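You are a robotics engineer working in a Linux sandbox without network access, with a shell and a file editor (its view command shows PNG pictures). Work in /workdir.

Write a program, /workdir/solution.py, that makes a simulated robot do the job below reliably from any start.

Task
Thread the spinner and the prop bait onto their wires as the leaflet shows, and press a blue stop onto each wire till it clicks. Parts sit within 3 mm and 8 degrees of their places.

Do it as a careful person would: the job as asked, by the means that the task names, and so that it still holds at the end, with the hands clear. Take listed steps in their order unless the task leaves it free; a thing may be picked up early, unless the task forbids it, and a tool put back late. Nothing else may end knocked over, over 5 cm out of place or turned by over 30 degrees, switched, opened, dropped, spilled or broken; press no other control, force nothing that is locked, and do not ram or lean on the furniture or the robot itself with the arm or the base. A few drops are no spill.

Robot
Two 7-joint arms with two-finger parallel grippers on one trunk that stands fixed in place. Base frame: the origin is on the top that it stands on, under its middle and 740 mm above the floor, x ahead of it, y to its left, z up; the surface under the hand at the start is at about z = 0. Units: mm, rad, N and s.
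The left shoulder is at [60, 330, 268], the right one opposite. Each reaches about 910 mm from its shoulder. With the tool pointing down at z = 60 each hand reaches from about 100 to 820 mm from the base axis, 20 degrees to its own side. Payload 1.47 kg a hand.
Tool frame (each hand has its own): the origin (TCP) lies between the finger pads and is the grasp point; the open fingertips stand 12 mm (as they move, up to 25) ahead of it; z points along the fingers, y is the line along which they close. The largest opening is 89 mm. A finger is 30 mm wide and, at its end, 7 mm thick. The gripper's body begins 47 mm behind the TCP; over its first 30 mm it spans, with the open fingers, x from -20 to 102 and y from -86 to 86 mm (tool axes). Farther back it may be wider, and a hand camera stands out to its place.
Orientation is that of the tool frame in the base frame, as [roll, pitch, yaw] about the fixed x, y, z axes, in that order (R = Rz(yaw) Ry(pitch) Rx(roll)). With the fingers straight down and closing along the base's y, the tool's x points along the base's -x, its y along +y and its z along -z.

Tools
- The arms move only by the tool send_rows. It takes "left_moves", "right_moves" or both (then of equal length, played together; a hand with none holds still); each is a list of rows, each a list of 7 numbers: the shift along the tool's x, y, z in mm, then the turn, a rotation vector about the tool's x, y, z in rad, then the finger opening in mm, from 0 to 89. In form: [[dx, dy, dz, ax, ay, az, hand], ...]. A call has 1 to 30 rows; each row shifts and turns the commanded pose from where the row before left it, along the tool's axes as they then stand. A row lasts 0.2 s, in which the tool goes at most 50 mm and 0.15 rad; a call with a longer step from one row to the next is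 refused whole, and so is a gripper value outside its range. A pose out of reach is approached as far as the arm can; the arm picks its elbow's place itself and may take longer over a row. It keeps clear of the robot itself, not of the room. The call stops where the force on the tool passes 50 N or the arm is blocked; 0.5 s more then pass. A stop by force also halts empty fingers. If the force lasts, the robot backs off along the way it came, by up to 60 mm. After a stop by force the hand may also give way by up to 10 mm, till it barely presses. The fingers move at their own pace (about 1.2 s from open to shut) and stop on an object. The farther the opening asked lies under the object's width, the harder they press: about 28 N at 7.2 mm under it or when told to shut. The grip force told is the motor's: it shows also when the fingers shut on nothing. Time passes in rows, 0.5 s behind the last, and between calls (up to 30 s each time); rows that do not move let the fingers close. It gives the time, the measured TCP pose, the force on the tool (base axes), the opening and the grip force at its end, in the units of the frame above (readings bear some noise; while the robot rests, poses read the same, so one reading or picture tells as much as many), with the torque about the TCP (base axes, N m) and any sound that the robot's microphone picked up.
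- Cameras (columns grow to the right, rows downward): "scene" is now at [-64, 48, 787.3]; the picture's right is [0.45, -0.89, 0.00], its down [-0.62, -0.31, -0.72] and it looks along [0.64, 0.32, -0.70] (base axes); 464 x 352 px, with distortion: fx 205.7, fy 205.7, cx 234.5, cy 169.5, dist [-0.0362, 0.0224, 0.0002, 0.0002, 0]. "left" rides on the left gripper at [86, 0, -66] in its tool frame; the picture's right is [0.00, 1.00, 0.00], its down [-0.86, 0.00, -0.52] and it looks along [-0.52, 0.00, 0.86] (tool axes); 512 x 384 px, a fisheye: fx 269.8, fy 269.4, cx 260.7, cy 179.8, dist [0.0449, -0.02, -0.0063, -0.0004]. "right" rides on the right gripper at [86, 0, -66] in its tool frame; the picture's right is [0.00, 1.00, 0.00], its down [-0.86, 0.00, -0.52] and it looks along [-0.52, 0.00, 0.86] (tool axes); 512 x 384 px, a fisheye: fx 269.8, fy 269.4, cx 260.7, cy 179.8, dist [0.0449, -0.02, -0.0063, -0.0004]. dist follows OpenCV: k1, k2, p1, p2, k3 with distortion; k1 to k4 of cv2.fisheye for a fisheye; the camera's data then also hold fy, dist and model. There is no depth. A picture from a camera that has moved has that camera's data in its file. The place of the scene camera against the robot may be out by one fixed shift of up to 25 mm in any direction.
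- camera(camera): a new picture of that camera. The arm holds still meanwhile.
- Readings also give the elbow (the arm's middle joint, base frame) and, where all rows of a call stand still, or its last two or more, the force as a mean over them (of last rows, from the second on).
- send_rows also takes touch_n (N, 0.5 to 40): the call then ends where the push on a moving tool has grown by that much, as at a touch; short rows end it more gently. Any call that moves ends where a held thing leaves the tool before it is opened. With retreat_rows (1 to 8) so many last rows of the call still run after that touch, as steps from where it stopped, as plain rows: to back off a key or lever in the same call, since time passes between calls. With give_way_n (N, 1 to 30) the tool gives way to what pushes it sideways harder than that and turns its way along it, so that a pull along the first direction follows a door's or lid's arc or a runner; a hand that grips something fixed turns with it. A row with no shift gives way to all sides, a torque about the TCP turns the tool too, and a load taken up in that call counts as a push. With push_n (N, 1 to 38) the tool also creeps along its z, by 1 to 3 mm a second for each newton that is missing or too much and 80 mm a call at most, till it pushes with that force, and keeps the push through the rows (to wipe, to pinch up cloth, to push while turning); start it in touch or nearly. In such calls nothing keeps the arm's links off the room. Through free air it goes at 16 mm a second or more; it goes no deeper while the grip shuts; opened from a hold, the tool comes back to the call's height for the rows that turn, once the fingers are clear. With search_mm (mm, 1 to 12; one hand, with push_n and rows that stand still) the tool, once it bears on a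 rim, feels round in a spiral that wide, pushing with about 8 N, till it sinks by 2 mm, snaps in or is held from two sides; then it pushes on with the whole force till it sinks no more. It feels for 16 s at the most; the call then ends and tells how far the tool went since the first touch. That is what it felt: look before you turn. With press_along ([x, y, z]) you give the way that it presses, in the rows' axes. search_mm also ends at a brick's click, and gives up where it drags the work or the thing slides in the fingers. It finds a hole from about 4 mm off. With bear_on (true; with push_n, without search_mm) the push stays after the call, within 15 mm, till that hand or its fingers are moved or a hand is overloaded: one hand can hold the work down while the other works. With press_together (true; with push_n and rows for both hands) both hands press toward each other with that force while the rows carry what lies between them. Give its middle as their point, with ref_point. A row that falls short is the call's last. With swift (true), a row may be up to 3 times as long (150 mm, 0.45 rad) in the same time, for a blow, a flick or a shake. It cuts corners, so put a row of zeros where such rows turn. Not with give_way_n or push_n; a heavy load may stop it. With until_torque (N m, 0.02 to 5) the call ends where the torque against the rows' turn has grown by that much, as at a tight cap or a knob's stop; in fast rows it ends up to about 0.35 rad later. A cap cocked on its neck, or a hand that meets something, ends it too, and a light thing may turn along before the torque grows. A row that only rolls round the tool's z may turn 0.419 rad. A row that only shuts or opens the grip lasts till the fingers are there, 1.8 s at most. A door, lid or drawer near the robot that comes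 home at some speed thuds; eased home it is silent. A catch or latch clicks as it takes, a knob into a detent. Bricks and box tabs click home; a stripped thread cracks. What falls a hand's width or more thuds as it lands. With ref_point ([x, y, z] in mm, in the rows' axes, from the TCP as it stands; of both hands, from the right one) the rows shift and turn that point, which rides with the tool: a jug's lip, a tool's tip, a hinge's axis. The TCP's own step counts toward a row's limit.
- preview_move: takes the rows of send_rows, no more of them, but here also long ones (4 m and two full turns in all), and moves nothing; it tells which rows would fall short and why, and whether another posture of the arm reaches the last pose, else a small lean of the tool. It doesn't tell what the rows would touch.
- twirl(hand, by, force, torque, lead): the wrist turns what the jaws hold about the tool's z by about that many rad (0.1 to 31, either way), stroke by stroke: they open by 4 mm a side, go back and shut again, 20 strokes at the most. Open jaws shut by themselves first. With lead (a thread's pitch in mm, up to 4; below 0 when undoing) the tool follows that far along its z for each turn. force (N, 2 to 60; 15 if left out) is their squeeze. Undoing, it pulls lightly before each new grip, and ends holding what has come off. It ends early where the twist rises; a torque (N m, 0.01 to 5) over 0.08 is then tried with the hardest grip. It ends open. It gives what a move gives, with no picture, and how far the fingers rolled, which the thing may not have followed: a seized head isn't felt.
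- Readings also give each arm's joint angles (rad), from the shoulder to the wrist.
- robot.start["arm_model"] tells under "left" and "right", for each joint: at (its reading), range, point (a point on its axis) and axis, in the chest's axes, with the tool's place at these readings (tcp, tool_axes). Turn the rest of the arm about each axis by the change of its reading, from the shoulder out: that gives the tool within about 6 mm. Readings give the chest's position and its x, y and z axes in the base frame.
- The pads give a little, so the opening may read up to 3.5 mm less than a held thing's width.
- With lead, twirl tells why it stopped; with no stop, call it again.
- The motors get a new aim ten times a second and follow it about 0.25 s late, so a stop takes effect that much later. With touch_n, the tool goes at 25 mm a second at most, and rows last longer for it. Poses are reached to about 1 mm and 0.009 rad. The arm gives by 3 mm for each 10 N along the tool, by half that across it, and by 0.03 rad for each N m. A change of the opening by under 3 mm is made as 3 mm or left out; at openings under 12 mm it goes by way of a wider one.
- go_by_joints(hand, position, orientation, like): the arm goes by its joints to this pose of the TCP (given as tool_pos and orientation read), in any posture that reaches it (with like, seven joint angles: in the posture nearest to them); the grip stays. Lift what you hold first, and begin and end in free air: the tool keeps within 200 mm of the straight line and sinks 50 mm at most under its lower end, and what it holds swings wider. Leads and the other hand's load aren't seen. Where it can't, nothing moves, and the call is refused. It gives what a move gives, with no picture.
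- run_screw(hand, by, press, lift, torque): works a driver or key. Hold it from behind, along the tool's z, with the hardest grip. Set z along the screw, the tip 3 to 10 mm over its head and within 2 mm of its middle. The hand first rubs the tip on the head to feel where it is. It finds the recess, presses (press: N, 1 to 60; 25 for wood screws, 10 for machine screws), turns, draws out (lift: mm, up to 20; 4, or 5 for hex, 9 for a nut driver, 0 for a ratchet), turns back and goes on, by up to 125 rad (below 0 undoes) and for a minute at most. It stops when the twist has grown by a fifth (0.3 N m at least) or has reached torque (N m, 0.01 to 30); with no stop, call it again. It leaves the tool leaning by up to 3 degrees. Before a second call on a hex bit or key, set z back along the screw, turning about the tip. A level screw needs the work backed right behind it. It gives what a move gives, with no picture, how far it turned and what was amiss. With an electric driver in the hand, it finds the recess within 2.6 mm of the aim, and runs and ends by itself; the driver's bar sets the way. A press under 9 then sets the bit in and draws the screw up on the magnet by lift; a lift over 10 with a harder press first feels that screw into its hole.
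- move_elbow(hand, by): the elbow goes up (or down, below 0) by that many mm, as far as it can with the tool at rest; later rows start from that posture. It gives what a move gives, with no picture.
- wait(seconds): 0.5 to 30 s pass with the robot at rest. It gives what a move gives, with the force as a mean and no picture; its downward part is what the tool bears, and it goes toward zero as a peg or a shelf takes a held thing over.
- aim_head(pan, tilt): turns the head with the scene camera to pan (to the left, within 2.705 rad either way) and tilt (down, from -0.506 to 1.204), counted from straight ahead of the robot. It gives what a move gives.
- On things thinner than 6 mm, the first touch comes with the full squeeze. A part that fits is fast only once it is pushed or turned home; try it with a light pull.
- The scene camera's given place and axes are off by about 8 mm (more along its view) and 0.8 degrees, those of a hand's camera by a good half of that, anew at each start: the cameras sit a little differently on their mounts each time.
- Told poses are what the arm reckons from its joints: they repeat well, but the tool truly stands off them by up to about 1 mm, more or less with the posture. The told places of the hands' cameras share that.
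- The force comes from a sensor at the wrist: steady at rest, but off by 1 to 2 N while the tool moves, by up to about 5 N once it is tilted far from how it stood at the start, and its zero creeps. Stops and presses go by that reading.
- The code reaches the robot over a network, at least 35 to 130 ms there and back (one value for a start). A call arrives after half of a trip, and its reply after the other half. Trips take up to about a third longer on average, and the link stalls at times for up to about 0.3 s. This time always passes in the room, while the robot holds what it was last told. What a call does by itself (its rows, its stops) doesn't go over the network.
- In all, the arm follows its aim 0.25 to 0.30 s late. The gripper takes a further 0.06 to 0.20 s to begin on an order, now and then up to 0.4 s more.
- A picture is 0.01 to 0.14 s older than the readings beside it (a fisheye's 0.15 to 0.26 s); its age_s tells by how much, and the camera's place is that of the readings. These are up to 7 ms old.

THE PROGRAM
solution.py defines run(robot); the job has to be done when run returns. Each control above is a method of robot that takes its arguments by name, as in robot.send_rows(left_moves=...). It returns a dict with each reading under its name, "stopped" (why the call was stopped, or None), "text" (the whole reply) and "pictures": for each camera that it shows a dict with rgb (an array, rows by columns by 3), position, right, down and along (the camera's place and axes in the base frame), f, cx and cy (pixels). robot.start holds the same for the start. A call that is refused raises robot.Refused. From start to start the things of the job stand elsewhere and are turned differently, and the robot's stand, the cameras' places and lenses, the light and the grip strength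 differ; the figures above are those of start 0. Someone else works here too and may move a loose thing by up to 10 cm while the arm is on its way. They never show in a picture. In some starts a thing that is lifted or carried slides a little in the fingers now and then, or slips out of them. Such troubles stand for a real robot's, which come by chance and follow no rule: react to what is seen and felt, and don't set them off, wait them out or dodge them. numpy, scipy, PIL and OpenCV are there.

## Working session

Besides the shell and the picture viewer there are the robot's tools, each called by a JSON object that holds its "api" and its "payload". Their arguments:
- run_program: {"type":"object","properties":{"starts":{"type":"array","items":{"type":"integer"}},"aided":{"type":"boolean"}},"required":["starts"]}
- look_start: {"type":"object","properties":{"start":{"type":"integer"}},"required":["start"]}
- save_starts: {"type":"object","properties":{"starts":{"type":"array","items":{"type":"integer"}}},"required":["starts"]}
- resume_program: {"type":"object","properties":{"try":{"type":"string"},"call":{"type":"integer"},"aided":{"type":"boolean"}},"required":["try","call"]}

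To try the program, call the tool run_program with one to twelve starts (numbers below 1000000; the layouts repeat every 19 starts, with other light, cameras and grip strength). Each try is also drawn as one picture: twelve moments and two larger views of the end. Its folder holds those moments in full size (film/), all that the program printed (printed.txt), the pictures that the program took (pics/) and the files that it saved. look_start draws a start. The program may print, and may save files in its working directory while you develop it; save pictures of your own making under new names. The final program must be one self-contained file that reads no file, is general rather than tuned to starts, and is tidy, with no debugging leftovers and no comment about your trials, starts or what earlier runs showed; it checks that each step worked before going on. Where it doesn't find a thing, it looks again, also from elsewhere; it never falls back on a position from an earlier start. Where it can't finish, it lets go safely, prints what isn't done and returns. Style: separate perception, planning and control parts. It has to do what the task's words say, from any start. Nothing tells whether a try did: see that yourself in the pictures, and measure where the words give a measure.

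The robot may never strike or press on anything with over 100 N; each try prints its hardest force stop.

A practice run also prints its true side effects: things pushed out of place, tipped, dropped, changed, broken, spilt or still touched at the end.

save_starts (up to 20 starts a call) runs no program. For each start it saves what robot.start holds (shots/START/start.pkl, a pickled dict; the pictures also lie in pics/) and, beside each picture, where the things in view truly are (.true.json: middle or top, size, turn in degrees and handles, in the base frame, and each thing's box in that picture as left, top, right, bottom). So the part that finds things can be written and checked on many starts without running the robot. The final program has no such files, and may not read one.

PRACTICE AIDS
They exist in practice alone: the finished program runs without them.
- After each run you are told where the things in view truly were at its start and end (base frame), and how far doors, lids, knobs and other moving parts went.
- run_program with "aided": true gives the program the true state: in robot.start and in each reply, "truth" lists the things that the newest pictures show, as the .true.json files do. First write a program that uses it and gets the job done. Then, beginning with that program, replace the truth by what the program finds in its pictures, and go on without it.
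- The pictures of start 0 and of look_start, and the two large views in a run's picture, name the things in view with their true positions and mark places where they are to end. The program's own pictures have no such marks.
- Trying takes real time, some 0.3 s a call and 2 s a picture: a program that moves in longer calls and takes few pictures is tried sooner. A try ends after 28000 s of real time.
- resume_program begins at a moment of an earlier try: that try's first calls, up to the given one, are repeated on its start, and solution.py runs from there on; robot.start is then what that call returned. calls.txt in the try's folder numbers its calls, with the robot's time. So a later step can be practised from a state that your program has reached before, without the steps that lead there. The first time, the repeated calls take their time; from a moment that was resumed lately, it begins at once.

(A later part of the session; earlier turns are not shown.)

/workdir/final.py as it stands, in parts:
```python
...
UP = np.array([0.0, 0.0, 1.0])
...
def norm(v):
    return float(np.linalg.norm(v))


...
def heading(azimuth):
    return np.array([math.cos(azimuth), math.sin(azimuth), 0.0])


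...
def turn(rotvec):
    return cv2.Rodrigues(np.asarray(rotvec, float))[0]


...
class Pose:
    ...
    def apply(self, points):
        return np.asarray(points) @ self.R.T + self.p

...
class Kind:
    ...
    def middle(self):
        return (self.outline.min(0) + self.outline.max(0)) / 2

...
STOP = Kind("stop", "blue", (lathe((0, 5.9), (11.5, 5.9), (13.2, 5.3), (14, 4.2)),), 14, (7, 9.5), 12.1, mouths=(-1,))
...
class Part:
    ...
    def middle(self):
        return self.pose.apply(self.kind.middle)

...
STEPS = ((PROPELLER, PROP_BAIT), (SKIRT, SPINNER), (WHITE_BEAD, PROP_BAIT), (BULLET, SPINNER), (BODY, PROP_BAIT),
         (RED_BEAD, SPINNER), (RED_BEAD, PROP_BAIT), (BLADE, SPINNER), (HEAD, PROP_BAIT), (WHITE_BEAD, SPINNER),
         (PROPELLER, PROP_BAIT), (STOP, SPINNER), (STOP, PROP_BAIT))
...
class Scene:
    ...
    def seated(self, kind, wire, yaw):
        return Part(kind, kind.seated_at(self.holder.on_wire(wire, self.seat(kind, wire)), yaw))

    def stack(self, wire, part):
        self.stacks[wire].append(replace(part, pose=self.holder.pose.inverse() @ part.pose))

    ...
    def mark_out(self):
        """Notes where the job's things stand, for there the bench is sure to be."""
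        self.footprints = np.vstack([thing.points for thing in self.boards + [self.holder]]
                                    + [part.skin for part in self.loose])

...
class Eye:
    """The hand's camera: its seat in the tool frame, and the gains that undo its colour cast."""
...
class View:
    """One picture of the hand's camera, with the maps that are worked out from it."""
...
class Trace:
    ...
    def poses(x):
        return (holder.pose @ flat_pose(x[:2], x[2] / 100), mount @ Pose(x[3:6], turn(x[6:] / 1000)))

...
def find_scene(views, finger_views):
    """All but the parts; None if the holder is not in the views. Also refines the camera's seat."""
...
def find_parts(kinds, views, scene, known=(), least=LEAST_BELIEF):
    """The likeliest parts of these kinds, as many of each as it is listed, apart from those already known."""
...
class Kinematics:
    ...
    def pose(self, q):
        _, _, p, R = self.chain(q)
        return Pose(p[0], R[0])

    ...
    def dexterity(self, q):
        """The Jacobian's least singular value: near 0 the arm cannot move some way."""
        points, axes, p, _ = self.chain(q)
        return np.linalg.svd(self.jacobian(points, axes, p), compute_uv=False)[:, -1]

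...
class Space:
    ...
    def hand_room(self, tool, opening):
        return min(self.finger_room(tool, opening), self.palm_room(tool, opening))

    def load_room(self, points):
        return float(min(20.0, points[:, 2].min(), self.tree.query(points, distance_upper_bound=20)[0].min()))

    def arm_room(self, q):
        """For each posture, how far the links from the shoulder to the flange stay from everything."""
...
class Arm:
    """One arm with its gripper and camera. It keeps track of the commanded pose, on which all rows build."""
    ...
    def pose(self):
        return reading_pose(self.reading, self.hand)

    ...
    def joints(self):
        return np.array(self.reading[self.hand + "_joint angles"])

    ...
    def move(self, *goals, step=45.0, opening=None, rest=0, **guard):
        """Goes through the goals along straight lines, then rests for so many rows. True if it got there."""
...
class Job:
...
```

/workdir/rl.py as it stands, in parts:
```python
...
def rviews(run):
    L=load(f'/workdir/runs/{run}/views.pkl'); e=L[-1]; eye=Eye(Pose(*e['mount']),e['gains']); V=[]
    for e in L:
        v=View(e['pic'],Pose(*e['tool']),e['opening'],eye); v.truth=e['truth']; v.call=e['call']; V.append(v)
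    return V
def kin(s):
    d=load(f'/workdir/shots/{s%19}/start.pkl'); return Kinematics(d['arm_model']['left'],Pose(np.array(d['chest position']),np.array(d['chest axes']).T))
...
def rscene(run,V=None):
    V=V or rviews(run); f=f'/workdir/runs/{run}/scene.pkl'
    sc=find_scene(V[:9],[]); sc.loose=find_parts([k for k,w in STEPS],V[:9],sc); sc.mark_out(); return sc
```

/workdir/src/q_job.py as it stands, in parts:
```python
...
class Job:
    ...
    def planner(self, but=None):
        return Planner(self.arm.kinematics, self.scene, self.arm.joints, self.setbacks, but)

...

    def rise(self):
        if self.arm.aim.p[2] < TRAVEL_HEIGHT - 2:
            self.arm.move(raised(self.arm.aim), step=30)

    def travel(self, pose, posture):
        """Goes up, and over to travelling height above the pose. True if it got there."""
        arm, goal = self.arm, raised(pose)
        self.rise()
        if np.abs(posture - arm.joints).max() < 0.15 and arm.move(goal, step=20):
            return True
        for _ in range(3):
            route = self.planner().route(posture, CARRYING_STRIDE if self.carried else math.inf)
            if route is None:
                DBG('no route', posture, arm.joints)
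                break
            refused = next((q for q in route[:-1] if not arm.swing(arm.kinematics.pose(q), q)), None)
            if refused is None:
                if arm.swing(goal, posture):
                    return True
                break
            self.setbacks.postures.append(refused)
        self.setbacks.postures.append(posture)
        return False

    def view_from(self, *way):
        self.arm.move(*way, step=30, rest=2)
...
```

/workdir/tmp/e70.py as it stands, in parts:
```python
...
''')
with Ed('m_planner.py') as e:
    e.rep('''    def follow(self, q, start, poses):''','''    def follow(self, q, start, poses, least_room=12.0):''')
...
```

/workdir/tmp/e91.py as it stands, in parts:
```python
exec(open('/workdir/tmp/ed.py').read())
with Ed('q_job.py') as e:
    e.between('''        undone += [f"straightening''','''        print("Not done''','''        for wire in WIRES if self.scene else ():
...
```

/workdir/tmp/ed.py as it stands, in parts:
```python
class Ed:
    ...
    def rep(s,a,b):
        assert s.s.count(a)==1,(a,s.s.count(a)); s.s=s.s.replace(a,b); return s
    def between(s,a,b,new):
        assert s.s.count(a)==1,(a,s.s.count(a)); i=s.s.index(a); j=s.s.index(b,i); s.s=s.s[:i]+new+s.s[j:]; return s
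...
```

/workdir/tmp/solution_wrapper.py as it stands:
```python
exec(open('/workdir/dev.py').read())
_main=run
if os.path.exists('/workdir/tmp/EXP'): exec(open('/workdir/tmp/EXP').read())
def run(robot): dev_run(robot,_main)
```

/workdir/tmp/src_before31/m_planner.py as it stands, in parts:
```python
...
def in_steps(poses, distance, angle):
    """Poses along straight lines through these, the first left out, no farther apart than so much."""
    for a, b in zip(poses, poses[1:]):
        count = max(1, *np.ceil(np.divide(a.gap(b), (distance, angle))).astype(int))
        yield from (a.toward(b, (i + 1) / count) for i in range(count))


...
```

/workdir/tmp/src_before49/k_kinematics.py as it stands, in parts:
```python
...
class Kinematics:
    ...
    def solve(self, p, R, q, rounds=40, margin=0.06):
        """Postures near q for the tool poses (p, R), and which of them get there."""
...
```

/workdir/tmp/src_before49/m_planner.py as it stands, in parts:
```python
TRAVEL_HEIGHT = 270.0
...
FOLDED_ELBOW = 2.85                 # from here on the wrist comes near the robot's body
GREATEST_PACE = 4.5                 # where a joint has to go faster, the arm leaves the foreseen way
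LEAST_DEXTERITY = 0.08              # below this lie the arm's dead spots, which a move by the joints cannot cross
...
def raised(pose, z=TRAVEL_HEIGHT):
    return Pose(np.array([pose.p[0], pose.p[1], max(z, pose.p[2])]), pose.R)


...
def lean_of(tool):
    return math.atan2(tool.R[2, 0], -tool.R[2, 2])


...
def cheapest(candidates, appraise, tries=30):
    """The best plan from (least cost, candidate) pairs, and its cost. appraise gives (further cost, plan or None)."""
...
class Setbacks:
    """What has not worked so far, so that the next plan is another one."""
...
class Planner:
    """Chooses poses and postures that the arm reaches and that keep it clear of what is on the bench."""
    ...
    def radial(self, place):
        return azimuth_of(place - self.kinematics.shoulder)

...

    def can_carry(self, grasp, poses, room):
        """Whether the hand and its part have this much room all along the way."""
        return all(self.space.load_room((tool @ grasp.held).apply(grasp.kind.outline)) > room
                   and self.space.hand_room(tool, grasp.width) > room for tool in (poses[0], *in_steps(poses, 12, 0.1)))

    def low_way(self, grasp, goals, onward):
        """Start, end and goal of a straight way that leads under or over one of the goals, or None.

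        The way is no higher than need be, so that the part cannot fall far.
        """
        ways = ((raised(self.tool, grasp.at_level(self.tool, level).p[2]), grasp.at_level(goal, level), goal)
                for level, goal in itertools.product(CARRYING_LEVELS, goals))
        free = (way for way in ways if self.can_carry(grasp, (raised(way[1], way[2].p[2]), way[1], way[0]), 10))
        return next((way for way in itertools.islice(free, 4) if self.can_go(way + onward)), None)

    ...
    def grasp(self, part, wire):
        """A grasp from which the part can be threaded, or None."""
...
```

View /workdir/runs/050_start111/film.png

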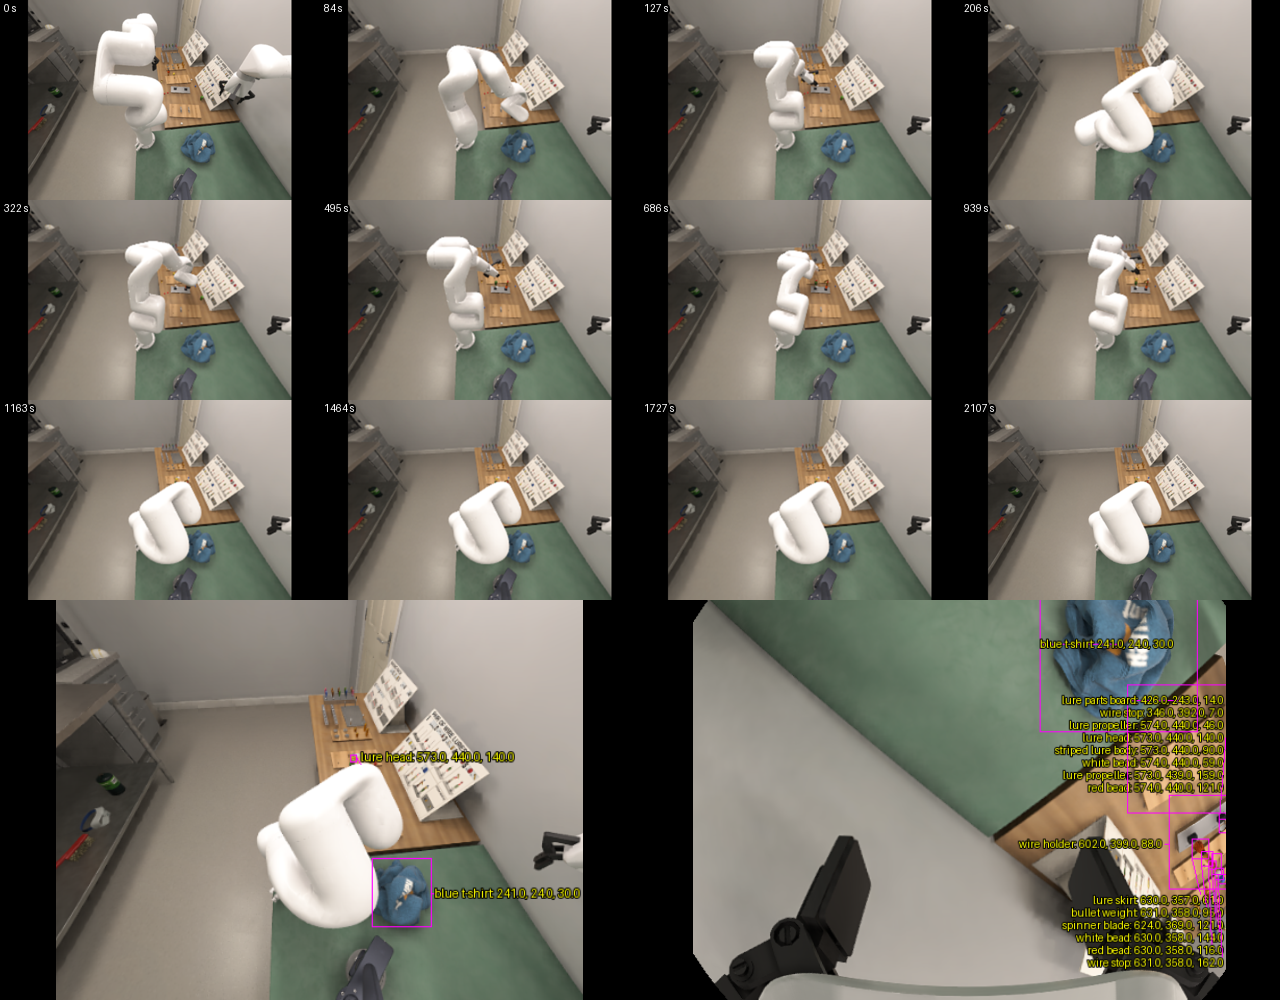

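```bash
cd /workdir; ls runs/050_start111 | head; ls runs/050_start111/pics | wc -l; tail -230 runs/050_start111/calls.txt | cut -c1-150 | awk 'NR%3==0' | head -90
```

```text
calls.txt
film
film.png
pics
printed.txt
solution.py
240
556 942.7 s send_rows
559 951.0 s send_rows
562 955.2 s send_rows
565 959.5 s send_rows
568 961.6 s camera
571 969.0 s go_by_joints
574 973.6 s go_by_joints
577 978.8 s send_rows
580 980.7 s camera
583 987.0 s send_rows
586 991.6 s send_rows
589 995.0 s camera
592 999.3 s send_rows
595 1003.3 s send_rows
598 1009.9 s send_rows
601 1014.0 s send_rows
604 1018.3 s send_rows
607 1020.5 s camera
610 1025.1 s go_by_joints
613 1029.7 s send_rows
616 1031.8 s camera
619 1037.9 s send_rows
622 1041.8 s send_rows
625 1045.6 s send_rows
628 1053.6 s send_rows
631 1058.9 s go_by_joints
634 1065.0 s go_by_joints
637 1069.1 s camera
640 1072.0 s send_rows
643 1084.1 s send_rows
646 1102.0 s send_rows
649 1145.6 s send_rows
652 1177.3 s send_rows
655 1192.9 s send_rows
658 1214.7 s send_rows
661 1246.2 s send_rows
664 1279.3 s send_rows
667 1303.9 s send_rows
670 1323.1 s send_rows
673 1371.3 s send_rows
676 1390.2 s send_rows
679 1407.8 s send_rows
682 1425.6 s send_rows
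685 1464.1 s send_rows
688 1477.1 s send_rows
691 1496.0 s send_rows
694 1513.9 s send_rows
697 1538.1 s send_rows
700 1556.1 s send_rows
703 1569.4 s send_rows
706 1585.3 s send_rows
709 1617.1 s send_rows
712 1635.2 s send_rows
715 1646.4 s send_rows
718 1666.5 s send_rows
721 1690.5 s send_rows
724 1711.6 s send_rows
727 1727.2 s send_rows
730 1741.0 s send_rows
733 1771.4 s send_rows
736 1793.3 s send_rows
739 1811.6 s send_rows
742 1832.1 s send_rows
745 1874.1 s send_rows
748 1889.5 s send_rows
751 1906.5 s send_rows
754 1920.3 s send_rows
757 1947.7 s send_rows
760 1959.5 s send_rows
763 1974.3 s send_rows
766 1995.3 s send_rows
769 2021.7 s send_rows
772 2036.1 s send_rows
775 2050.6 s send_rows
778 2068.7 s send_rows
781 2094.5 s send_rows
```

```bash
cd /workdir; sed -n 624,650p runs/050_start111/calls.txt; ls runs/050_start111/pics | tail -12; cat runs/050_start111/pics/$(ls runs/050_start111/pics | grep json | tail -1); cp tmp/solution_wrapper.py solution.py; cat src/k_kinematics.py; cat rl.py
```

```text
624 1044.3 s send_rows
625 1045.6 s send_rows
626 1046.9 s send_rows
627 1049.0 s send_rows
628 1053.6 s send_rows
629 1055.2 s go_by_joints
630 1057.0 s go_by_joints
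631 1058.9 s go_by_joints
632 1060.9 s go_by_joints
633 1063.3 s go_by_joints
634 1065.0 s go_by_joints
635 1066.5 s send_rows
636 1069.0 s send_rows
637 1069.1 s camera
638 1070.2 s send_rows
639 1070.3 s camera
640 1072.0 s send_rows
641 1073.1 s send_rows
642 1078.8 s send_rows
643 1084.1 s send_rows
644 1088.7 s send_rows
645 1097.3 s send_rows
646 1102.0 s send_rows
647 1110.1 s send_rows
648 1127.4 s send_rows
649 1145.6 s send_rows
650 1163.3 s send_rows
656_left.json
656_left.png
658_left.json
658_left.png
665_left.json
665_left.png
667_left.json
667_left.png
689_left.json
689_left.png
691_left.json
691_left.png
{"position": [361.9, 382.5, 179.0], "right": [0.6755, -0.7374, 0.0016], "down": [-0.7126, -0.6534, -0.2555], "along": [0.1894, 0.1714, -0.9669], "f": 269.8, "cx": 260.7, "cy": 179.8, "fy": 269.4, "dist": [0.0449, -0.02, -0.0063, -0.0004], "model": "fisheye", "age_s": 0.236}

# ======================================================================================
# Planning
# ======================================================================================

class Kinematics:
    """One arm's chain, worked on many postures at once."""

    def __init__(self, model, chest):
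        self.at = np.array(model["at"])
        self.low, self.high = np.array(model["range"]).T
        self.points = chest.apply(model["point"])
        self.axes = unit(np.array(model["axis"]) @ chest.R.T)
        axes = Rotation.from_matrix(np.array(model["tool_axes"]).T).as_matrix()
        self.tool = chest @ Pose(np.array(model["tcp"]), axes)
        self.shoulder = self.points[0]
        self._skew = np.array([np.cross(np.eye(3), a) for a in self.axes])

    def chain(self, q):
        """Joint points (n, 7, 3), joint axes (n, 7, 3), tool places (n, 3) and tool axes (n, 3, 3)."""
        change = np.atleast_2d(q) - self.at
        R, t = np.tile(np.eye(3), (len(change), 1, 1)), np.zeros((len(change), 3))
        points, axes = [], []
        for i, K in enumerate(self._skew):
            points.append(R @ self.points[i] + t)
            axes.append(R @ self.axes[i])
            a = change[:, i, None, None]
            R = R @ (np.eye(3) + np.sin(a) * K + (1 - np.cos(a)) * (K @ K))
            t = points[-1] - R @ self.points[i]
        return np.stack(points, 1), np.stack(axes, 1), R @ self.tool.p + t, R @ self.tool.R

    def pose(self, q):
        _, _, p, R = self.chain(q)
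        return Pose(p[0], R[0])

    def may_reach(self, tool, spare=0.0):
        """A quick test that rules out poses for which the arm is too short."""
        return norm(tool.p - 247 * tool.R[:, 2] - self.shoulder) < 722 + spare

    def jacobian(self, points, axes, p):
        return np.concatenate([np.cross(axes, p[:, None] - points) / 300, axes], 2).transpose(0, 2, 1)

    def solve(self, p, R, q, rounds=40, margin=0.06):
        """Postures near q for the tool poses (p, R), and which of them get there."""
        q = np.array(np.atleast_2d(q), float)
        p, R = np.broadcast_to(p, (len(q), 3)), np.broadcast_to(R, (len(q), 3, 3))
        done = np.zeros(len(q), bool)
        for _ in range(rounds):
            live = np.flatnonzero(~done)
            if not len(live):
                break
            points, axes, tool_p, tool_R = self.chain(q[live])
            error = np.hstack([(p[live] - tool_p) / 300, rotvec_of(R[live] @ tool_R.transpose(0, 2, 1))])
            size = np.linalg.norm(error, axis=1)
            done[live] = size < 1e-3
            J = self.jacobian(points, axes, tool_p)
            damping = (1e-4 + 0.05 * size * size)[:, None, None] * np.eye(6)
            across = J.transpose(0, 2, 1)
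            step = (across @ np.linalg.solve(J @ across + damping, error[..., None]))[..., 0]
            step *= np.minimum(1, 0.5 / np.maximum(np.abs(step).max(1), 1e-9))[:, None]
            q[live] = np.clip(q[live] + step, self.low + margin, self.high - margin)
        return q, done

    def track(self, q, start, goal):
        """The postures in which a straight move ends, and how much faster than the tool a joint goes on the way.

        That pace is infinite where the arm falls short or a joint comes near its end.
        """
        pace, before = np.zeros(len(q)), start
        for pose in in_steps((start, goal), 35, 0.14):
            previous, (q, done) = q, self.solve(pose.p, pose.R, q, 12, 0.0)
            done &= ((q > self.low + 0.08) & (q < self.high - 0.08)).all(1)
            distance, angle = before.gap(pose)
            rate = np.abs(q - previous).max(1) / max(0.05, math.hypot(distance / 300, angle))
            pace, before = np.maximum(pace, np.where(done, rate, np.inf)), pose
        return q, pace

    def dexterity(self, q):
        """The Jacobian's least singular value: near 0 the arm cannot move some way."""
        points, axes, p, _ = self.chain(q)
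        return np.linalg.svd(self.jacobian(points, axes, p), compute_uv=False)[:, -1]

    def seeds(self, place):
        """Postures to start a search from: the elbow up and swung to either side, the wrist in its several ways."""
        azimuth = azimuth_of(place - self.shoulder)
        wrists = ((0, 0.5, 0), (0, -0.6, 0), (1.5, 0.8, -1.5), (-1.5, 0.8, 1.5),
                  (0, 0.8, 2.5), (0, 0.8, -2.5), (1.5, 0.8, 1.5), (-1.5, 0.8, -1.5))
        return np.array([(swing - azimuth, 0.3, -swing, 2.0, *wrist)
                         for swing in (-1.0, -0.5, 0.0, 0.5, 1.0) for wrist in wrists])
"""replays: views of a run"""
exec(open('/workdir/view.py').read())
np.set_printoptions(precision=2,suppress=True,linewidth=200)
def rviews(run):
    L=load(f'/workdir/runs/{run}/views.pkl'); e=L[-1]; eye=Eye(Pose(*e['mount']),e['gains']); V=[]
    for e in L:
        v=View(e['pic'],Pose(*e['tool']),e['opening'],eye); v.truth=e['truth']; v.call=e['call']; V.append(v)
    return V
def kin(s):
    d=load(f'/workdir/shots/{s%19}/start.pkl'); return Kinematics(d['arm_model']['left'],Pose(np.array(d['chest position']),np.array(d['chest axes']).T))
def crop(im,c,r):
    return cv2.getRectSubPix(im.astype(np.float32),(2*r,2*r),(float(c[0]),float(c[1])))
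def rscene(run,V=None):
    V=V or rviews(run); f=f'/workdir/runs/{run}/scene.pkl'
    sc=find_scene(V[:9],[]); sc.loose=find_parts([k for k,w in STEPS],V[:9],sc); sc.mark_out(); return sc
```

{"api": "run_program", "payload": {"starts": [111], "aided": true}}

```text
start 111: the program ran to its end; ended at 1120 s after 678 calls; force stops 0; side effects: none; picture: runs/051_start111/film.png
truly, at the start (base frame, mm): wire holder middle [602.0, 399.0, 88.0], turned 125.0 degrees; lure skirt middle [750.0, 648.0, 21.0], turned 109.0 degrees; bullet weight middle [707.0, 619.0, 14.0], turned 135.0 degrees; red bead middle [469.0, 486.0, 7.0], turned -36.0 degrees; spinner blade middle [588.0, 615.0, 6.0], turned 33.0 degrees; white bead middle [313.0, 201.0, 7.0], turned -125.0 degrees; lure propeller middle [406.0, 270.0, 26.0], turned -144.0 degrees; white bead middle [803.0, 389.0, 7.0], turned 18.0 degrees; striped lure body middle [618.0, 192.0, 24.0], turned -158.0 degrees; red bead middle [496.0, 469.0, 7.0], turned 110.0 degrees; lure head middle [760.0, 582.0, 13.0], turned -62.0 degrees; lure propeller middle [443.0, 219.0, 26.0], turned -144.0 degrees; wire stop middle [346.0, 392.0, 7.0], turned -45.0 degrees; blue t-shirt middle [241.0, 24.0, 30.0], its own corners (two of the hem, then the upper outer ends) [[345.0, 79.0, 3.0], [204.0, 67.0, 2.0], [205.0, 47.0, 14.0], [321.0, -2.0, 1.0]], the middle of its top edge [176.0, -1.0, 5.0], 19% lying open; lure parts board middle [426.0, 243.0, 14.0], turned -144.0 degrees; leaflet middle [777.0, 163.0, 133.0], turned -135.0 degrees
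truly, at the end (base frame, mm): wire holder middle [602.0, 399.0, 88.0], turned 125.0 degrees; lure skirt middle [631.0, 358.0, 61.0], turned 113.0 degrees; bullet weight middle [631.0, 358.0, 95.0], turned 145.0 degrees; red bead middle [573.0, 439.0, 121.0], turned -76.0 degrees; spinner blade middle [624.0, 369.0, 120.0], turned 122.0 degrees; white bead middle [630.0, 358.0, 144.0], turned -96.0 degrees; lure propeller middle [574.0, 440.0, 159.0], turned 125.0 degrees; white bead middle [574.0, 440.0, 59.0], turned 38.0 degrees; striped lure body middle [574.0, 440.0, 90.0], turned -169.0 degrees; red bead middle [631.0, 358.0, 116.0], turned 101.0 degrees; lure head middle [574.0, 440.0, 140.0], turned -54.0 degrees; lure propeller middle [574.0, 440.0, 46.0], turned 124.0 degrees; wire stop middle [631.0, 358.0, 162.0], turned -158.0 degrees; wire stop middle [573.0, 440.0, 176.0], turned -41.0 degrees; lure parts board middle [714.0, 502.0, 21.0], turned -135.0 degrees; lure parts board middle [426.0, 243.0, 14.0], turned -144.0 degrees
Both lures are threaded, and both stops clicked.
```

```bash
cd /workdir; cat > tmp/EXP <<'EOF'
def _main(robot):
    arm=Arm(robot,'left'); np.set_printoptions(precision=3)
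    print(arm.joints.tolist(),arm.pose.p,arm.pose.R.tolist(),arm.opening,arm.reading['text'][:1500])
    print('dex',arm.kinematics.dexterity([arm.joints]))
    pickle.dump({k:v for k,v in robot.start.items() if k!='pictures'},open('/workdir/tmp/stuck111.pkl','wb'))
EOF
grep -n "=====" runs/051_start111/dbg.txt | tail -2; tail -32 runs/051_start111/dbg.txt | cut -c1-200
```

```text
372:[506] ===== stop spinner 853.0
422:[563] ===== stop prop bait 938.1
[637] in hand -0.2 score 155 next 91
[637] support 109
[637] holder [-0.9 -0.5  0. ] 0.1
[643] enter True [ 0.5  0.  -6.4] [-0.9 -0.3  2.5]
[647]   feel 3.3
[647] pushed 0.6
[647] seated 0.9 [-0.9  0.8  0.2]
[651] view 120
[653] view 121
[653] support 131
[653] holder [0.8 0.4 0. ] -0.1
[653] on wire stop 125
[653] shows 148 0.99 1.05
[664] view 122
[666] view 123
[666] support 139
[666] holder [-0.3  0.3  0. ] 0.1
[669] press touch [0.1 0.1 1. ] [-0.3 -0.2  0.7]
[670] press [0.3 0.1 0.9] [-0.1 -0.2  2.3]
[671] press [0.2 0.  0.8] [0.  0.1 5. ]
[672] short 4.2 0.0
[672] press [0.5 0.2 0.7] [-1.9 -0.6  6.9]
[673] short 5.6 0.01
[673] press [0.5 0.2 0.6] [-2.3 -0.3  9.6]
[674] short 7.0 0.01
[674] press [0.5 0.2 0.5] [-3.1 -0.3 11.1]
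[675] short 8.4 0.01
[675] press [0.8 0.5 0.4] [-4.2 -0.6 13.9]
[676] heard snap
[676] short 8.9 0.01
[676] press [ 0.7  0.3 -0.6] [-5.1 -0.7 14.5]
[678] real time 1214
```

{"api": "resume_program", "payload": {"try": "050_start111", "call": 642, "aided": true}}

```text
start 111: the program ran to its end; ended at 1079 s after 0 calls; force stops 0; side effects: none; picture: runs/052_start111/film.png
truly, at the start (base frame, mm): wire holder middle [602.0, 399.0, 88.0], turned 125.0 degrees; lure skirt middle [750.0, 648.0, 21.0], turned 109.0 degrees; bullet weight middle [707.0, 619.0, 14.0], turned 135.0 degrees; red bead middle [469.0, 486.0, 7.0], turned -36.0 degrees; spinner blade middle [588.0, 615.0, 6.0], turned 33.0 degrees; white bead middle [313.0, 201.0, 7.0], turned -125.0 degrees; lure propeller middle [406.0, 270.0, 26.0], turned -144.0 degrees; white bead middle [803.0, 389.0, 7.0], turned 18.0 degrees; striped lure body middle [618.0, 192.0, 24.0], turned -158.0 degrees; red bead middle [496.0, 469.0, 7.0], turned 110.0 degrees; lure head middle [760.0, 582.0, 13.0], turned -62.0 degrees; lure propeller middle [443.0, 219.0, 26.0], turned -144.0 degrees; wire stop middle [346.0, 392.0, 7.0], turned -45.0 degrees; blue t-shirt middle [241.0, 24.0, 30.0], its own corners (two of the hem, then the upper outer ends) [[345.0, 79.0, 3.0], [204.0, 67.0, 2.0], [205.0, 47.0, 14.0], [321.0, -2.0, 1.0]], the middle of its top edge [176.0, -1.0, 5.0], 19% lying open; lure parts board middle [426.0, 243.0, 14.0], turned -144.0 degrees; leaflet middle [777.0, 163.0, 133.0], turned -135.0 degrees
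truly, at the end (base frame, mm): wire holder middle [602.0, 399.0, 88.0], turned 125.0 degrees; lure skirt middle [630.0, 357.0, 61.0], turned 114.0 degrees; bullet weight middle [631.0, 358.0, 95.0], turned 125.0 degrees; red bead middle [574.0, 440.0, 121.0], turned -82.0 degrees; spinner blade middle [624.0, 369.0, 121.0], turned 121.0 degrees; white bead middle [630.0, 358.0, 144.0], turned -100.0 degrees; lure propeller middle [573.0, 439.0, 159.0], turned 125.0 degrees; white bead middle [574.0, 440.0, 59.0], turned 50.0 degrees; striped lure body middle [573.0, 440.0, 90.0], turned -123.0 degrees; red bead middle [630.0, 358.0, 116.0], turned 100.0 degrees; lure head middle [573.0, 440.0, 140.0], turned -55.0 degrees; lure propeller middle [574.0, 440.0, 46.0], turned 125.0 degrees; wire stop middle [631.0, 358.0, 162.0], turned -158.0 degrees; wire stop middle [346.0, 392.0, 7.0], turned -45.0 degrees; lure parts board middle [426.0, 243.0, 14.0], turned -144.0 degrees; blue t-shirt middle [241.0, 24.0, 30.0], its own corners (two of the hem, then the upper outer ends) [[345.0, 79.0, 3.0], [204.0, 67.0, 2.0], [205.0, 47.0, 14.0], [321.0, -2.0, 1.0]], the middle of its top edge [176.0, -1.0, 5.0], 19% lying open
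[-1.101, -0.764, 1.381, 2.827, -2.482, -0.077, -2.67] [353.  373.8  71.6] [[0.5130263761792566, 0.6738575874971351, 0.5317141046811912], [0.4703239654287126, -0.7388570224084314, 0.4825822914085821], [0.7180524388147366, 0.002500442018408544, -0.6959845134066716]] 0.0 time: 1078.8
left_tool_pos: [353.0, 373.8, 71.6]
left_orientation: [3.138, -0.801, 0.742]
left_force: [-0.5, 0.2, -1.2]
left_moment: [0.08, -0.13, -0.05]
left_opening: 0.0
left_grip_force: 22.3
left_joint angles: [-1.101, -0.764, 1.381, 2.827, -2.482, -0.077, -2.67]
left_elbow: [18.2, 131.9, 486.0]
left hand out of reach, approached as far as the arm can: row 1 (row 1: the arm would meet the robot's body; short by 28.0 mm and 0.0 rad)
right_tool_pos: [330.3, -199.1, 350.0]
right_orientation: [-3.141, 0.0, 3.142]
right_force: [-0.4, 0.2, -0.2]
right_moment: [-0.03, -0.06, 0.01]
right_opening: 88.9
right_grip_force: 0.1
right_joint angles: [0.468, -0.6, -0.012, 2.229, -0.007, 1.513, -2.683]
right_elbow: [-48.9, -386.0, 539.0]
left joints allow a turn about the tool's z of: [0.698, -1.047]
chest position: [-0.1, 0.1, 268.0]
chest axes: [[1.0, 0.0, 0.0], [0.0, 1.0, 0.0], [0.0, 0.0, 1.0]]
head pan, tilt: [0.675, 0.859]
dex [0.273]
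```

```bash
cd /workdir; for p in "no route" "refused" "STOPPED" "cannot go on"; do echo "== $p"; grep -c "$p" runs/0{39,40,42,51}_start*/dbg.txt | grep -v ":0"; done; grep -h -B3 -A3 "STOPPED" runs/0{39,40,42}_start*/dbg.txt | cut -c1-220 | head -80; grep -n "def in_steps" -A14 src/a_geometry.py; grep -n "def tool_axes" -A8 src/*.py; grep -n "def toward" -A6 src/*.py
```

```text
== no route
runs/040_start57/dbg.txt:6
== refused
runs/040_start60/dbg.txt:1
== STOPPED
runs/039_start41/dbg.txt:1
runs/039_start42/dbg.txt:1
runs/040_start57/dbg.txt:8
runs/040_start60/dbg.txt:1
runs/042_start31/dbg.txt:1
runs/051_start111/dbg.txt:1
== cannot go on
runs/039_start42/dbg.txt:44
runs/039_start44/dbg.txt:1
runs/039_start48/dbg.txt:1
runs/040_start60/dbg.txt:1
runs/040_start61/dbg.txt:1
runs/042_start23/dbg.txt:1
runs/042_start26/dbg.txt:1
runs/042_start36/dbg.txt:1
[263] ===== striped body prop bait 412.9
[263] grasp [337.1 285.9  36. ] az 21 lean 46 Lt 46 pad [-7.5  0.  17.4] z 32  op 38.2 [-0.6 -1.1  0.8  2.5 -2.7 -0.8 -2.9]
[276] view 52
[277] STOPPED None
[278] view 53
[278] posture drift [-0.05, -0.01, 0.12, -0.1, -0.09, -0.06, 0.19] [40.]
[278] again striped body [337.4 285.1  38.2] [0. 0. 1.] 1.09 1
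--
[441] posture drift [0.02, -0.02, -0.06, 0.01, 0.1, -0.01, -0.05] [37.9]
[441] again head [900.7 505.2  12.1] [-0.  0.  1.] 1.08 2
[441] settled head above -0.4
[446] STOPPED stopped in row 1 (left hand): the held thing left the tool; the commanded pose is now the measured one
[446] closed 0.0 [ 0.1  0.4 -0. ]
[446] MISSED 0.0
[448] no grasp [900.7 505.2  12.5] [-0.  0.  1.]
--
[315] again spinner blade [729.4 572.5   9.3] [ 0.4  0.3 -0.9] 1.02 2
[315] settled spinner blade above -11.1
[315] no grasp [729.4 572.5   9.3] [ 0.4  0.3 -0.9]
[316] STOPPED None
[317] STOPPED None
[317] no route [-0.3  0.2  0.   1.9  0.   0.5 -0. ] [-0.4  1.2 -0.   0.4  0.   1.5  0.4]
[318] STOPPED None
[318] no route [-0.3  0.6  0.1  1.1 -0.1  1.5 -0.4] [-0.4  1.1 -0.   0.4  0.   1.5  0.4]
[319] STOPPED None
[319] no route [-0.3  0.6 -0.1  1.1  0.1  1.4 -2.2] [-0.4  1.1 -0.   0.4  0.   1.5  0.4]
[320] STOPPED None
[320] no route [-0.4  0.6  0.1  1.1 -0.   1.4  2.1] [-0.4  1.1 -0.   0.4  0.   1.5  0.4]
[321] STOPPED None
[321] no route [-0.4  0.6 -0.1  1.1  0.   1.5  0.4] [-0.4  1.1 -0.   0.4  0.   1.5  0.4]
[321] again spinner blade [729.4 572.5   9.3] [ 0.4  0.3 -0.9] 1.02 2
[321] settled spinner blade above -11.1
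[321] grasp [729.4 572.5   9.3] az 47 lean 12 Lt 161 pad [-9.7  0.  19.7] z 6 SHIFT op 32.782462869839875 [-0.3  0.6 -0.1  1.1 -0.1  1.2  0.5]
[322] STOPPED None
[322] no route [-0.3  0.6 -0.1  1.1 -0.1  1.2  0.5] [-0.4  1.1 -0.   0.3  0.   1.6  0.4]
[322] grasp [729.4 572.5   9.3] az 47 lean 12 Lt 161 pad [-9.7  0.  19.7] z 6 SHIFT op 32.782462869839875 [-0.4  0.6  0.2  1.1 -0.2  1.2  0.6]
[323] STOPPED None
[330] view 68
[332] view 69
[332] posture drift [0.03, -0.0, -0.05, 0.0, 0.04, -0.01, -0.02] [40.]
--
[683] view 130
[691] REFUSED go_by_joints it found no way there; nothing moved
[691] refused [171.2 203.2 270. ] [-0.4 -0.8  0.6  2.5 -2.7 -1.4 -0.5] [-0.3 -0.7  0.5  1.8 -2.7 -1.5 -0.3]
[700] STOPPED None
[701] view 131
[706] view 132
[716] view 133
--
[685] no grasp [675.4 329.3  21. ] [-0. -0.  1.]
[691] view 126
[696] view 127
[700] STOPPED stopped in row 8 (left hand): the force on the tool passed its limit at 50 N (the readings are from after the stop); the commanded pose is now the measured one
[701] view 128
[705] view 129
[715] view 130
120:def in_steps(poses, distance, angle):
121-    """Poses along straight lines through these, the first left out, no farther apart than so much."""
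122-    for a, b in zip(poses, poses[1:]):
123-        count = max(1, *np.ceil(np.divide(a.gap(b), (distance, angle))).astype(int))
124-        yield from (a.toward(b, (i + 1) / count) for i in range(count))
src/a_geometry.py:83:def tool_axes(azimuth, lean):
src/a_geometry.py-84-    """Tool axes with level jaws, the fingers leaning toward the azimuth and the camera on that side."""
src/a_geometry.py-85-    h = heading(azimuth)
src/a_geometry.py-86-    z = h * math.sin(lean) - UP * math.cos(lean)
src/a_geometry.py-87-    x = h * math.cos(lean) + UP * math.sin(lean)
src/a_geometry.py-88-    return np.column_stack([x, np.cross(z, x), z])
src/a_geometry.py-89-
src/a_geometry.py-90-
src/a_geometry.py-91-@dataclass(frozen=True)
src/a_geometry.py:111:    def toward(self, other, share):
src/a_geometry.py-112-        return Pose(self.p + (other.p - self.p) * share,
src/a_geometry.py-113-                    self.R @ turn(rotvec_of(self.R.T @ other.R) * share))
src/a_geometry.py-114-
src/a_geometry.py-115-    def gap(self, other):
src/a_geometry.py-116-        """Distance and angle to another pose."""
src/a_geometry.py-117-        return norm(other.p - self.p), norm(rotvec_of(self.R.T @ other.R))
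```

```bash
cd /workdir; cat > tmp/e92.py <<'EOF'
exec(open('/workdir/tmp/ed.py').read())
with Ed('k_kinematics.py') as e:
    e.between('''    def may_reach(''','''    def jacobian''','''    def stretch(self, tool):
        """How far the wrist is from the shoulder at this pose."""
        return norm(tool.p - 247 * tool.R[:, 2] - self.shoulder)

    def may_reach(self, tool, spare=0.0):
        """A quick test that rules out poses for which the arm is too short."""
        return self.stretch(tool) < 722 + spare

''')
with Ed('m_planner.py') as e:
    e.rep('''GREATEST_PACE =''','''EASY_STRETCH = (320.0, 620.0)       # of the arm, from shoulder to wrist
GREATEST_PACE =''')
    e.between('''    def can_carry(''','''    def low_way''','''    def room_at(self, tool, opening, grasp):
        """The room round the hand, and round its part if it has one."""
        load = self.space.load_room((tool @ grasp.held).apply(grasp.kind.outline)) if grasp else math.inf
        return min(load, self.space.hand_room(tool, opening))

    def can_carry(self, grasp, poses, room):
        """Whether the hand and its part have this much room all along the way."""
        return all(self.room_at(tool, grasp.width, grasp) > room for tool in (poses[0], *in_steps(poses, 12, 0.1)))

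    def way_out(self, opening, grasp):
        """Two poses that lead up from where the arm is folded or stretched, by way of an easier place; or None."""
        def strain(tool):
            stretches = [self.kinematics.stretch(pose) for pose in (tool, raised(tool))]
            return np.abs(stretches - np.clip(stretches, *EASY_STRETCH)).sum() / 20

        def appraise(first):
            way = first, raised(first)
            q, good = self.kinematics.solve([pose.p for pose in way], first.R, [self.joints] * 2)
            free = good.all() and self.space.arm_room(q).min() > 5 and all(
                self.room_at(tool, opening, grasp) > room for tool in in_steps((self.tool, *way), 8, 0.06))
            return (0.0, way) if free else None

        room = min(6.0, max(0.5, self.room_at(self.tool, opening, grasp) - 1))
        outward, candidates = self.radial(self.tool.p), []
        for swing, run, tilt in itertools.product(np.arange(8) * math.pi / 4, (0, 40, 90), (-0.35, 0, 0.35)):
            first = Pose(self.tool.p + run * (heading(outward + swing) + 0.5 * UP),
                         turn(tilt * heading(outward + math.pi / 2)) @ self.tool.R)
            if strain(first) < strain(self.tool) - 0.5:
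                candidates.append((strain(first) + run / 100 + 3 * abs(tilt), first))
        return cheapest(candidates, appraise)[0]

''')
with Ed('q_job.py') as e:
    e.between('''    def rise(self):''','''    def travel(''','''    def back_out(self):
        """Takes the hand up out of a corner of the arm's range. True if it was in one and got out."""
        for _ in range(3 if self.scene else 0):
            way = self.planner().way_out(self.arm.opening, self.carried)
            DBG('way out', way and [pose.p for pose in way], self.arm.joints)
            if not way or self.arm.move(*way, step=20):
                return bool(way)
        return False

    def rise(self):
        if self.arm.aim.p[2] < TRAVEL_HEIGHT - 2 and not self.arm.move(raised(self.arm.aim), step=30):
            self.back_out()

''')
    e.rep('''        self.setbacks.postures.append(posture)
        return False
''','''        self.setbacks.postures.append(posture)
        self.back_out()
        return False
''')
    e.between('''        """Takes the hand up out of a corner''','''    def rise(''','''        """Takes the hand up out of a corner of the arm's range, if it is in one."""
        for _ in range(3 if self.scene else 0):
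            way = self.planner().way_out(self.arm.opening, self.carried)
            DBG('way out', way and [pose.p for pose in way], self.arm.joints)
            if not way or self.arm.move(*way, step=20):
                break

''')
EOF
python tmp/e92.py; python build.py; python tmp/lint.py
cat > tmp/t90.py <<'EOF'
exec(open('/workdir/rl.py').read())
V=rviews('051_start111'); sc=rscene('051_start111',V)
sc.loose=[p for p in sc.loose if p.kind is STOP and p.middle[0]<400]
for kind,wire in STEPS[:12]: sc.stack(wire,sc.seated(kind,wire,sc.holder.yaw))
pickle.dump(dict(holder=(sc.holder.pose.p,sc.holder.pose.R)),open('/workdir/tmp/h111.pkl','wb'))
K=kin(111)
for q,op in (([-1.101, -0.764, 1.381, 2.827, -2.482, -0.077, -2.67],0),([-0.4,1.2,0,0.4,0,1.5,0.4],0),([-0.3,0.6,0.1,1.1,-0.1,1.5,-0.4],0)):
    q=np.array(q); P=Planner(K,sc,q,Setbacks()); t=time.time(); w=P.way_out(op,None)
    print(P.tool.p,K.stretch(P.tool),math.degrees(lean_of(P.tool)),w and [(p.p,K.stretch(p),math.degrees(lean_of(p))) for p in w],time.time()-t)
EOF
python tmp/t90.py
```

```text
3059 lines; []
[353.2  372.73  71.21] 180.67202106332172 45.767340252715144 [(array([442.25, 385.75, 116.21]), 328.3976199914613, 28.93743516566408), (array([442.25, 385.75, 270.  ]), 387.4086489134713, 28.93743516566408)] 0.03137993812561035
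[725.97 611.35 149.16] 724.0824866262525 2.19065503838894 [(array([643.07, 576.31, 194.16]), 646.2602247993586, 2.19065503838894), (array([643.07, 576.31, 270.  ]), 670.5482554087631, 2.19065503838894)] 0.205458402633667
[660.43 486.87 263.32] 678.4386922486085 -3.909205704411088 [(array([573.36, 464.11, 308.32]), 614.8732235713251, -3.909205704411088), (array([573.36, 464.11, 308.32]), 614.8732235713251, -3.909205704411088)] 0.016329526901245117
```

```bash
cd /workdir; cat > tmp/EXP <<'EOF'
def _main(robot):
    L=load('/workdir/runs/051_start111/views.pkl'); e=L[-1]; eye=Eye(Pose(*e['mount']),e['gains'])
    V=[View(e['pic'],Pose(*e['tool']),e['opening'],eye) for e in L[:9]]
    sc=find_scene(V,[]); sc.loose=find_parts([k for k,w in STEPS],V,sc); sc.mark_out()
    job=Job(robot); job.scene=sc; job.arm.eye=eye; job.first_seen=list(sc.loose)
    sc.loose=[p for p in sc.loose if p.kind is STOP and p.middle[0]<400]
    for kind,wire in STEPS[:12]: sc.stack(wire,sc.seated(kind,wire,sc.holder.yaw))
    job.steps_left=list(STEPS[12:]); job.survey_posture=np.array([-0.4,0.0,0.0,2.0,0.0,1.5,0.0])
    job.park_other_arm=lambda:None; job.first_survey=lambda:job.rise()
    job.run()
EOF
cp tmp/EXP tmp/STUCK
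```

```text
(no output)
```

{"api": "resume_program", "payload": {"try": "050_start111", "call": 642, "aided": true}}

```text
start 111: the program ran to its end; ended at 1280 s after 109 calls; force stops 0; side effects: none; picture: runs/053_start111/film.png
truly, at the start (base frame, mm): wire holder middle [602.0, 399.0, 88.0], turned 125.0 degrees; lure skirt middle [750.0, 648.0, 21.0], turned 109.0 degrees; bullet weight middle [707.0, 619.0, 14.0], turned 135.0 degrees; red bead middle [469.0, 486.0, 7.0], turned -36.0 degrees; spinner blade middle [588.0, 615.0, 6.0], turned 33.0 degrees; white bead middle [313.0, 201.0, 7.0], turned -125.0 degrees; lure propeller middle [406.0, 270.0, 26.0], turned -144.0 degrees; white bead middle [803.0, 389.0, 7.0], turned 18.0 degrees; striped lure body middle [618.0, 192.0, 24.0], turned -158.0 degrees; red bead middle [496.0, 469.0, 7.0], turned 110.0 degrees; lure head middle [760.0, 582.0, 13.0], turned -62.0 degrees; lure propeller middle [443.0, 219.0, 26.0], turned -144.0 degrees; wire stop middle [346.0, 392.0, 7.0], turned -45.0 degrees; blue t-shirt middle [241.0, 24.0, 30.0], its own corners (two of the hem, then the upper outer ends) [[345.0, 79.0, 3.0], [204.0, 67.0, 2.0], [205.0, 47.0, 14.0], [321.0, -2.0, 1.0]], the middle of its top edge [176.0, -1.0, 5.0], 19% lying open; lure parts board middle [426.0, 243.0, 14.0], turned -144.0 degrees; leaflet middle [777.0, 163.0, 133.0], turned -135.0 degrees
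truly, at the end (base frame, mm): wire holder middle [602.0, 399.0, 88.0], turned 125.0 degrees; lure skirt middle [630.0, 357.0, 61.0], turned 114.0 degrees; bullet weight middle [631.0, 358.0, 95.0], turned 125.0 degrees; red bead middle [574.0, 439.0, 121.0], turned -82.0 degrees; spinner blade middle [624.0, 369.0, 121.0], turned 121.0 degrees; white bead middle [630.0, 358.0, 144.0], turned -100.0 degrees; lure propeller middle [573.0, 439.0, 159.0], turned 125.0 degrees; white bead middle [574.0, 440.0, 59.0], turned 50.0 degrees; striped lure body middle [573.0, 440.0, 90.0], turned -123.0 degrees; red bead middle [630.0, 358.0, 116.0], turned 100.0 degrees; lure head middle [573.0, 440.0, 140.0], turned -55.0 degrees; lure propeller middle [574.0, 440.0, 46.0], turned 125.0 degrees; wire stop middle [631.0, 358.0, 162.0], turned -158.0 degrees; wire stop middle [573.0, 440.0, 176.0], turned -40.0 degrees; lure parts board middle [714.0, 502.0, 21.0], turned -135.0 degrees; lure parts board middle [426.0, 243.0, 14.0], turned -144.0 degrees
Both lures are threaded, and both stops clicked.
```

```bash
cd /workdir; cut -c1-200 runs/053_start111/dbg.txt | head -70; sed -n 422,470p runs/051_start111/dbg.txt | cut -c1-200
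```

```text
[0] /workdir/runs/053_start111
[0] settled skirt above 1.4
[0] settled striped body above 3.3
[0] settled red bead above 1.1
[0] settled spinner blade above -3.3
[0] settled red bead above 0.8
[0] settled white bead above 2.2
[0] settled head above 1.2
[0] settled white bead above 4.9
[0] settled propeller above 1.6
[0] settled propeller above 1.0
[0] settled stop above 1.2
[0] settled bullet weight above -1.0
[0] settled stop above 2.7
[1] STOPPED None
[1] way out [array([442.1, 385.9, 116.3]), array([442.1, 385.9, 270. ])] [-1.1 -0.8  1.4  2.8 -2.5 -0.1 -2.7]
[2] ===== stop prop bait 1109.2
[2] grasp [346.1 392.9   7. ] az 42 lean 46 Lt 46 pad [-11.3   0.   21.1] z 7  op 26.1 [-1.  -1.   0.8  2.5 -2.7 -0.7 -2.8]
[6] view 0
[7] STOPPED None
[8] view 1
[8] posture drift [-0.05, -0.06, 0.11, -0.09, -0.1, -0.08, 0.2] [40.]
[8] again stop [346.1 392.4  11.6] [ 0. -0.  1.] 0.95 2
[8] bore 0.84
[8] settled stop above 4.6
[8] no grasp [346.1 392.4  11.6] [ 0. -0.  1.]
[15] view 2
[19] view 3
[24] view 4
[28] view 5
[39] view 6
[45] view 7
[45] again stop [345.8 392.6   8.1] [ 0. -0.  1.] 0.97 7
[45] bore 3.69
[45] settled stop above 1.1
[45] grasp [345.8 392.6   7. ] az -33 lean 46 Lt 46 pad [-11.3   0.   21.1] z 7  op 26.1 [-0.8 -0.3 -0.4  2.5 -2.4 -1.2  1. ]
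[55] view 8
[57] view 9
[57] posture drift [-0.09, -0.01, 0.08, -0.0, -0.01, 0.03, 0.0] [40.]
[57] again stop [345.8 392.7   8.2] [ 0. -0.  1.] 0.98 9
[57] bore 5.29
[57] settled stop above 1.2
[61] closed 11.5 [ 0.2 -0.1  0.6]
[62] load [ 0.2  0.1 -0.2]
[63] load [ 0.2 -0.2 -0.3]
[64] view 10
[64] in hand -0.2 score 75 next 43
[64] thread plan -28 -120 169.0 [-0.7  0.3 -0.1  1.8 -2.2 -1.1  1.3]
[64] low way [array([339.9, 396.9,  66.4]), array([404.3, 424.2,  66.4]), array([454.9, 445.7,  66.4]), array([454.9, 445.7, 222.4])]
[66] view 11
[68] view 12
[68] in hand -0.0 score 152 next 91
[68] support 107
[68] holder [-0.4 -0.3  0. ] 0.0
[72] enter True [ 0.5  0.1 -6.5] [-1.2  0.   3.9]
[76]   feel 2.3
[76] pushed 0.4
[76] seated 0.6 [0.2 0.5 2.7]
[80] view 13
[82] view 14
[82] support 128
[82] holder [1.2 0.4 0. ] -0.0
[82] on wire stop 125
[82] shows 148 0.99 1.07
[83] short 3.0 0.0
[93] view 15
[95] view 16
[95] support 139
[95] holder [-0.3  0.6  0. ] -0.1
[100] press touch [1.1 0.3 0.9] [-0.3 -0.3  0.4]
[563] ===== stop prop bait 938.1
[563] grasp [346.1 392.9   7. ] az 42 lean 46 Lt 46 pad [-11.3   0.   21.1] z 7  op 26.1 [-1.  -1.   0.8  2.5 -2.7 -0.7 -2.9]
[573] view 107
[574] STOPPED None
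[575] view 108
[575] posture drift [-0.05, -0.08, 0.13, -0.09, -0.11, -0.1, 0.22] [40.]
[575] again stop [346.5 392.   12.6] [ 0. -0.  1.] 0.86 2
[575] bore 0.78
[575] settled stop above 5.6
[575] no grasp [346.5 392.   12.6] [-0.  0.  1.]
[582] view 109
[586] view 110
[591] view 111
[595] view 112
[606] view 113
[612] view 114
[612] again stop [345.8 392.5   8.3] [ 0. -0.  1.] 0.97 7
[612] bore 3.64
[612] settled stop above 1.3
[612] grasp [345.8 392.5   7. ] az -33 lean 46 Lt 46 pad [-11.3   0.   21.1] z 7  op 26.1 [-0.8 -0.3 -0.4  2.5 -2.4 -1.2  1. ]
[622] view 115
[624] view 116
[624] posture drift [-0.08, -0.01, 0.07, -0.0, -0.01, 0.03, 0.0] [40.]
[624] again stop [345.8 392.5   8.2] [ 0. -0.  1.] 0.98 9
[624] bore 5.27
[624] settled stop above 1.2
[630] closed 11.5 [ 0.3 -0.2  0.2]
[631] load [ 0.1  0.  -0.1]
[632] load [-0.1 -0.1  0.1]
[633] view 117
[633] in hand -0.0 score 78 next 43
[633] thread plan -28 -120 169.0 [-0.7  0.3 -0.1  1.8 -2.2 -1.1  1.3]
[633] low way [array([339.7, 396.7,  66. ]), array([404.8, 424.5,  66. ]), array([455.4, 446.1,  66. ]), array([455.4, 446.1, 222. ])]
[635] view 118
[637] view 119
[637] in hand -0.2 score 155 next 91
[637] support 109
[637] holder [-0.9 -0.5  0. ] 0.1
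[643] enter True [ 0.5  0.  -6.4] [-0.9 -0.3  2.5]
[647]   feel 3.3
[647] pushed 0.6
[647] seated 0.9 [-0.9  0.8  0.2]
[651] view 120
[653] view 121
[653] support 131
[653] holder [0.8 0.4 0. ] -0.1
[653] on wire stop 125
[653] shows 148 0.99 1.05
[664] view 122
```

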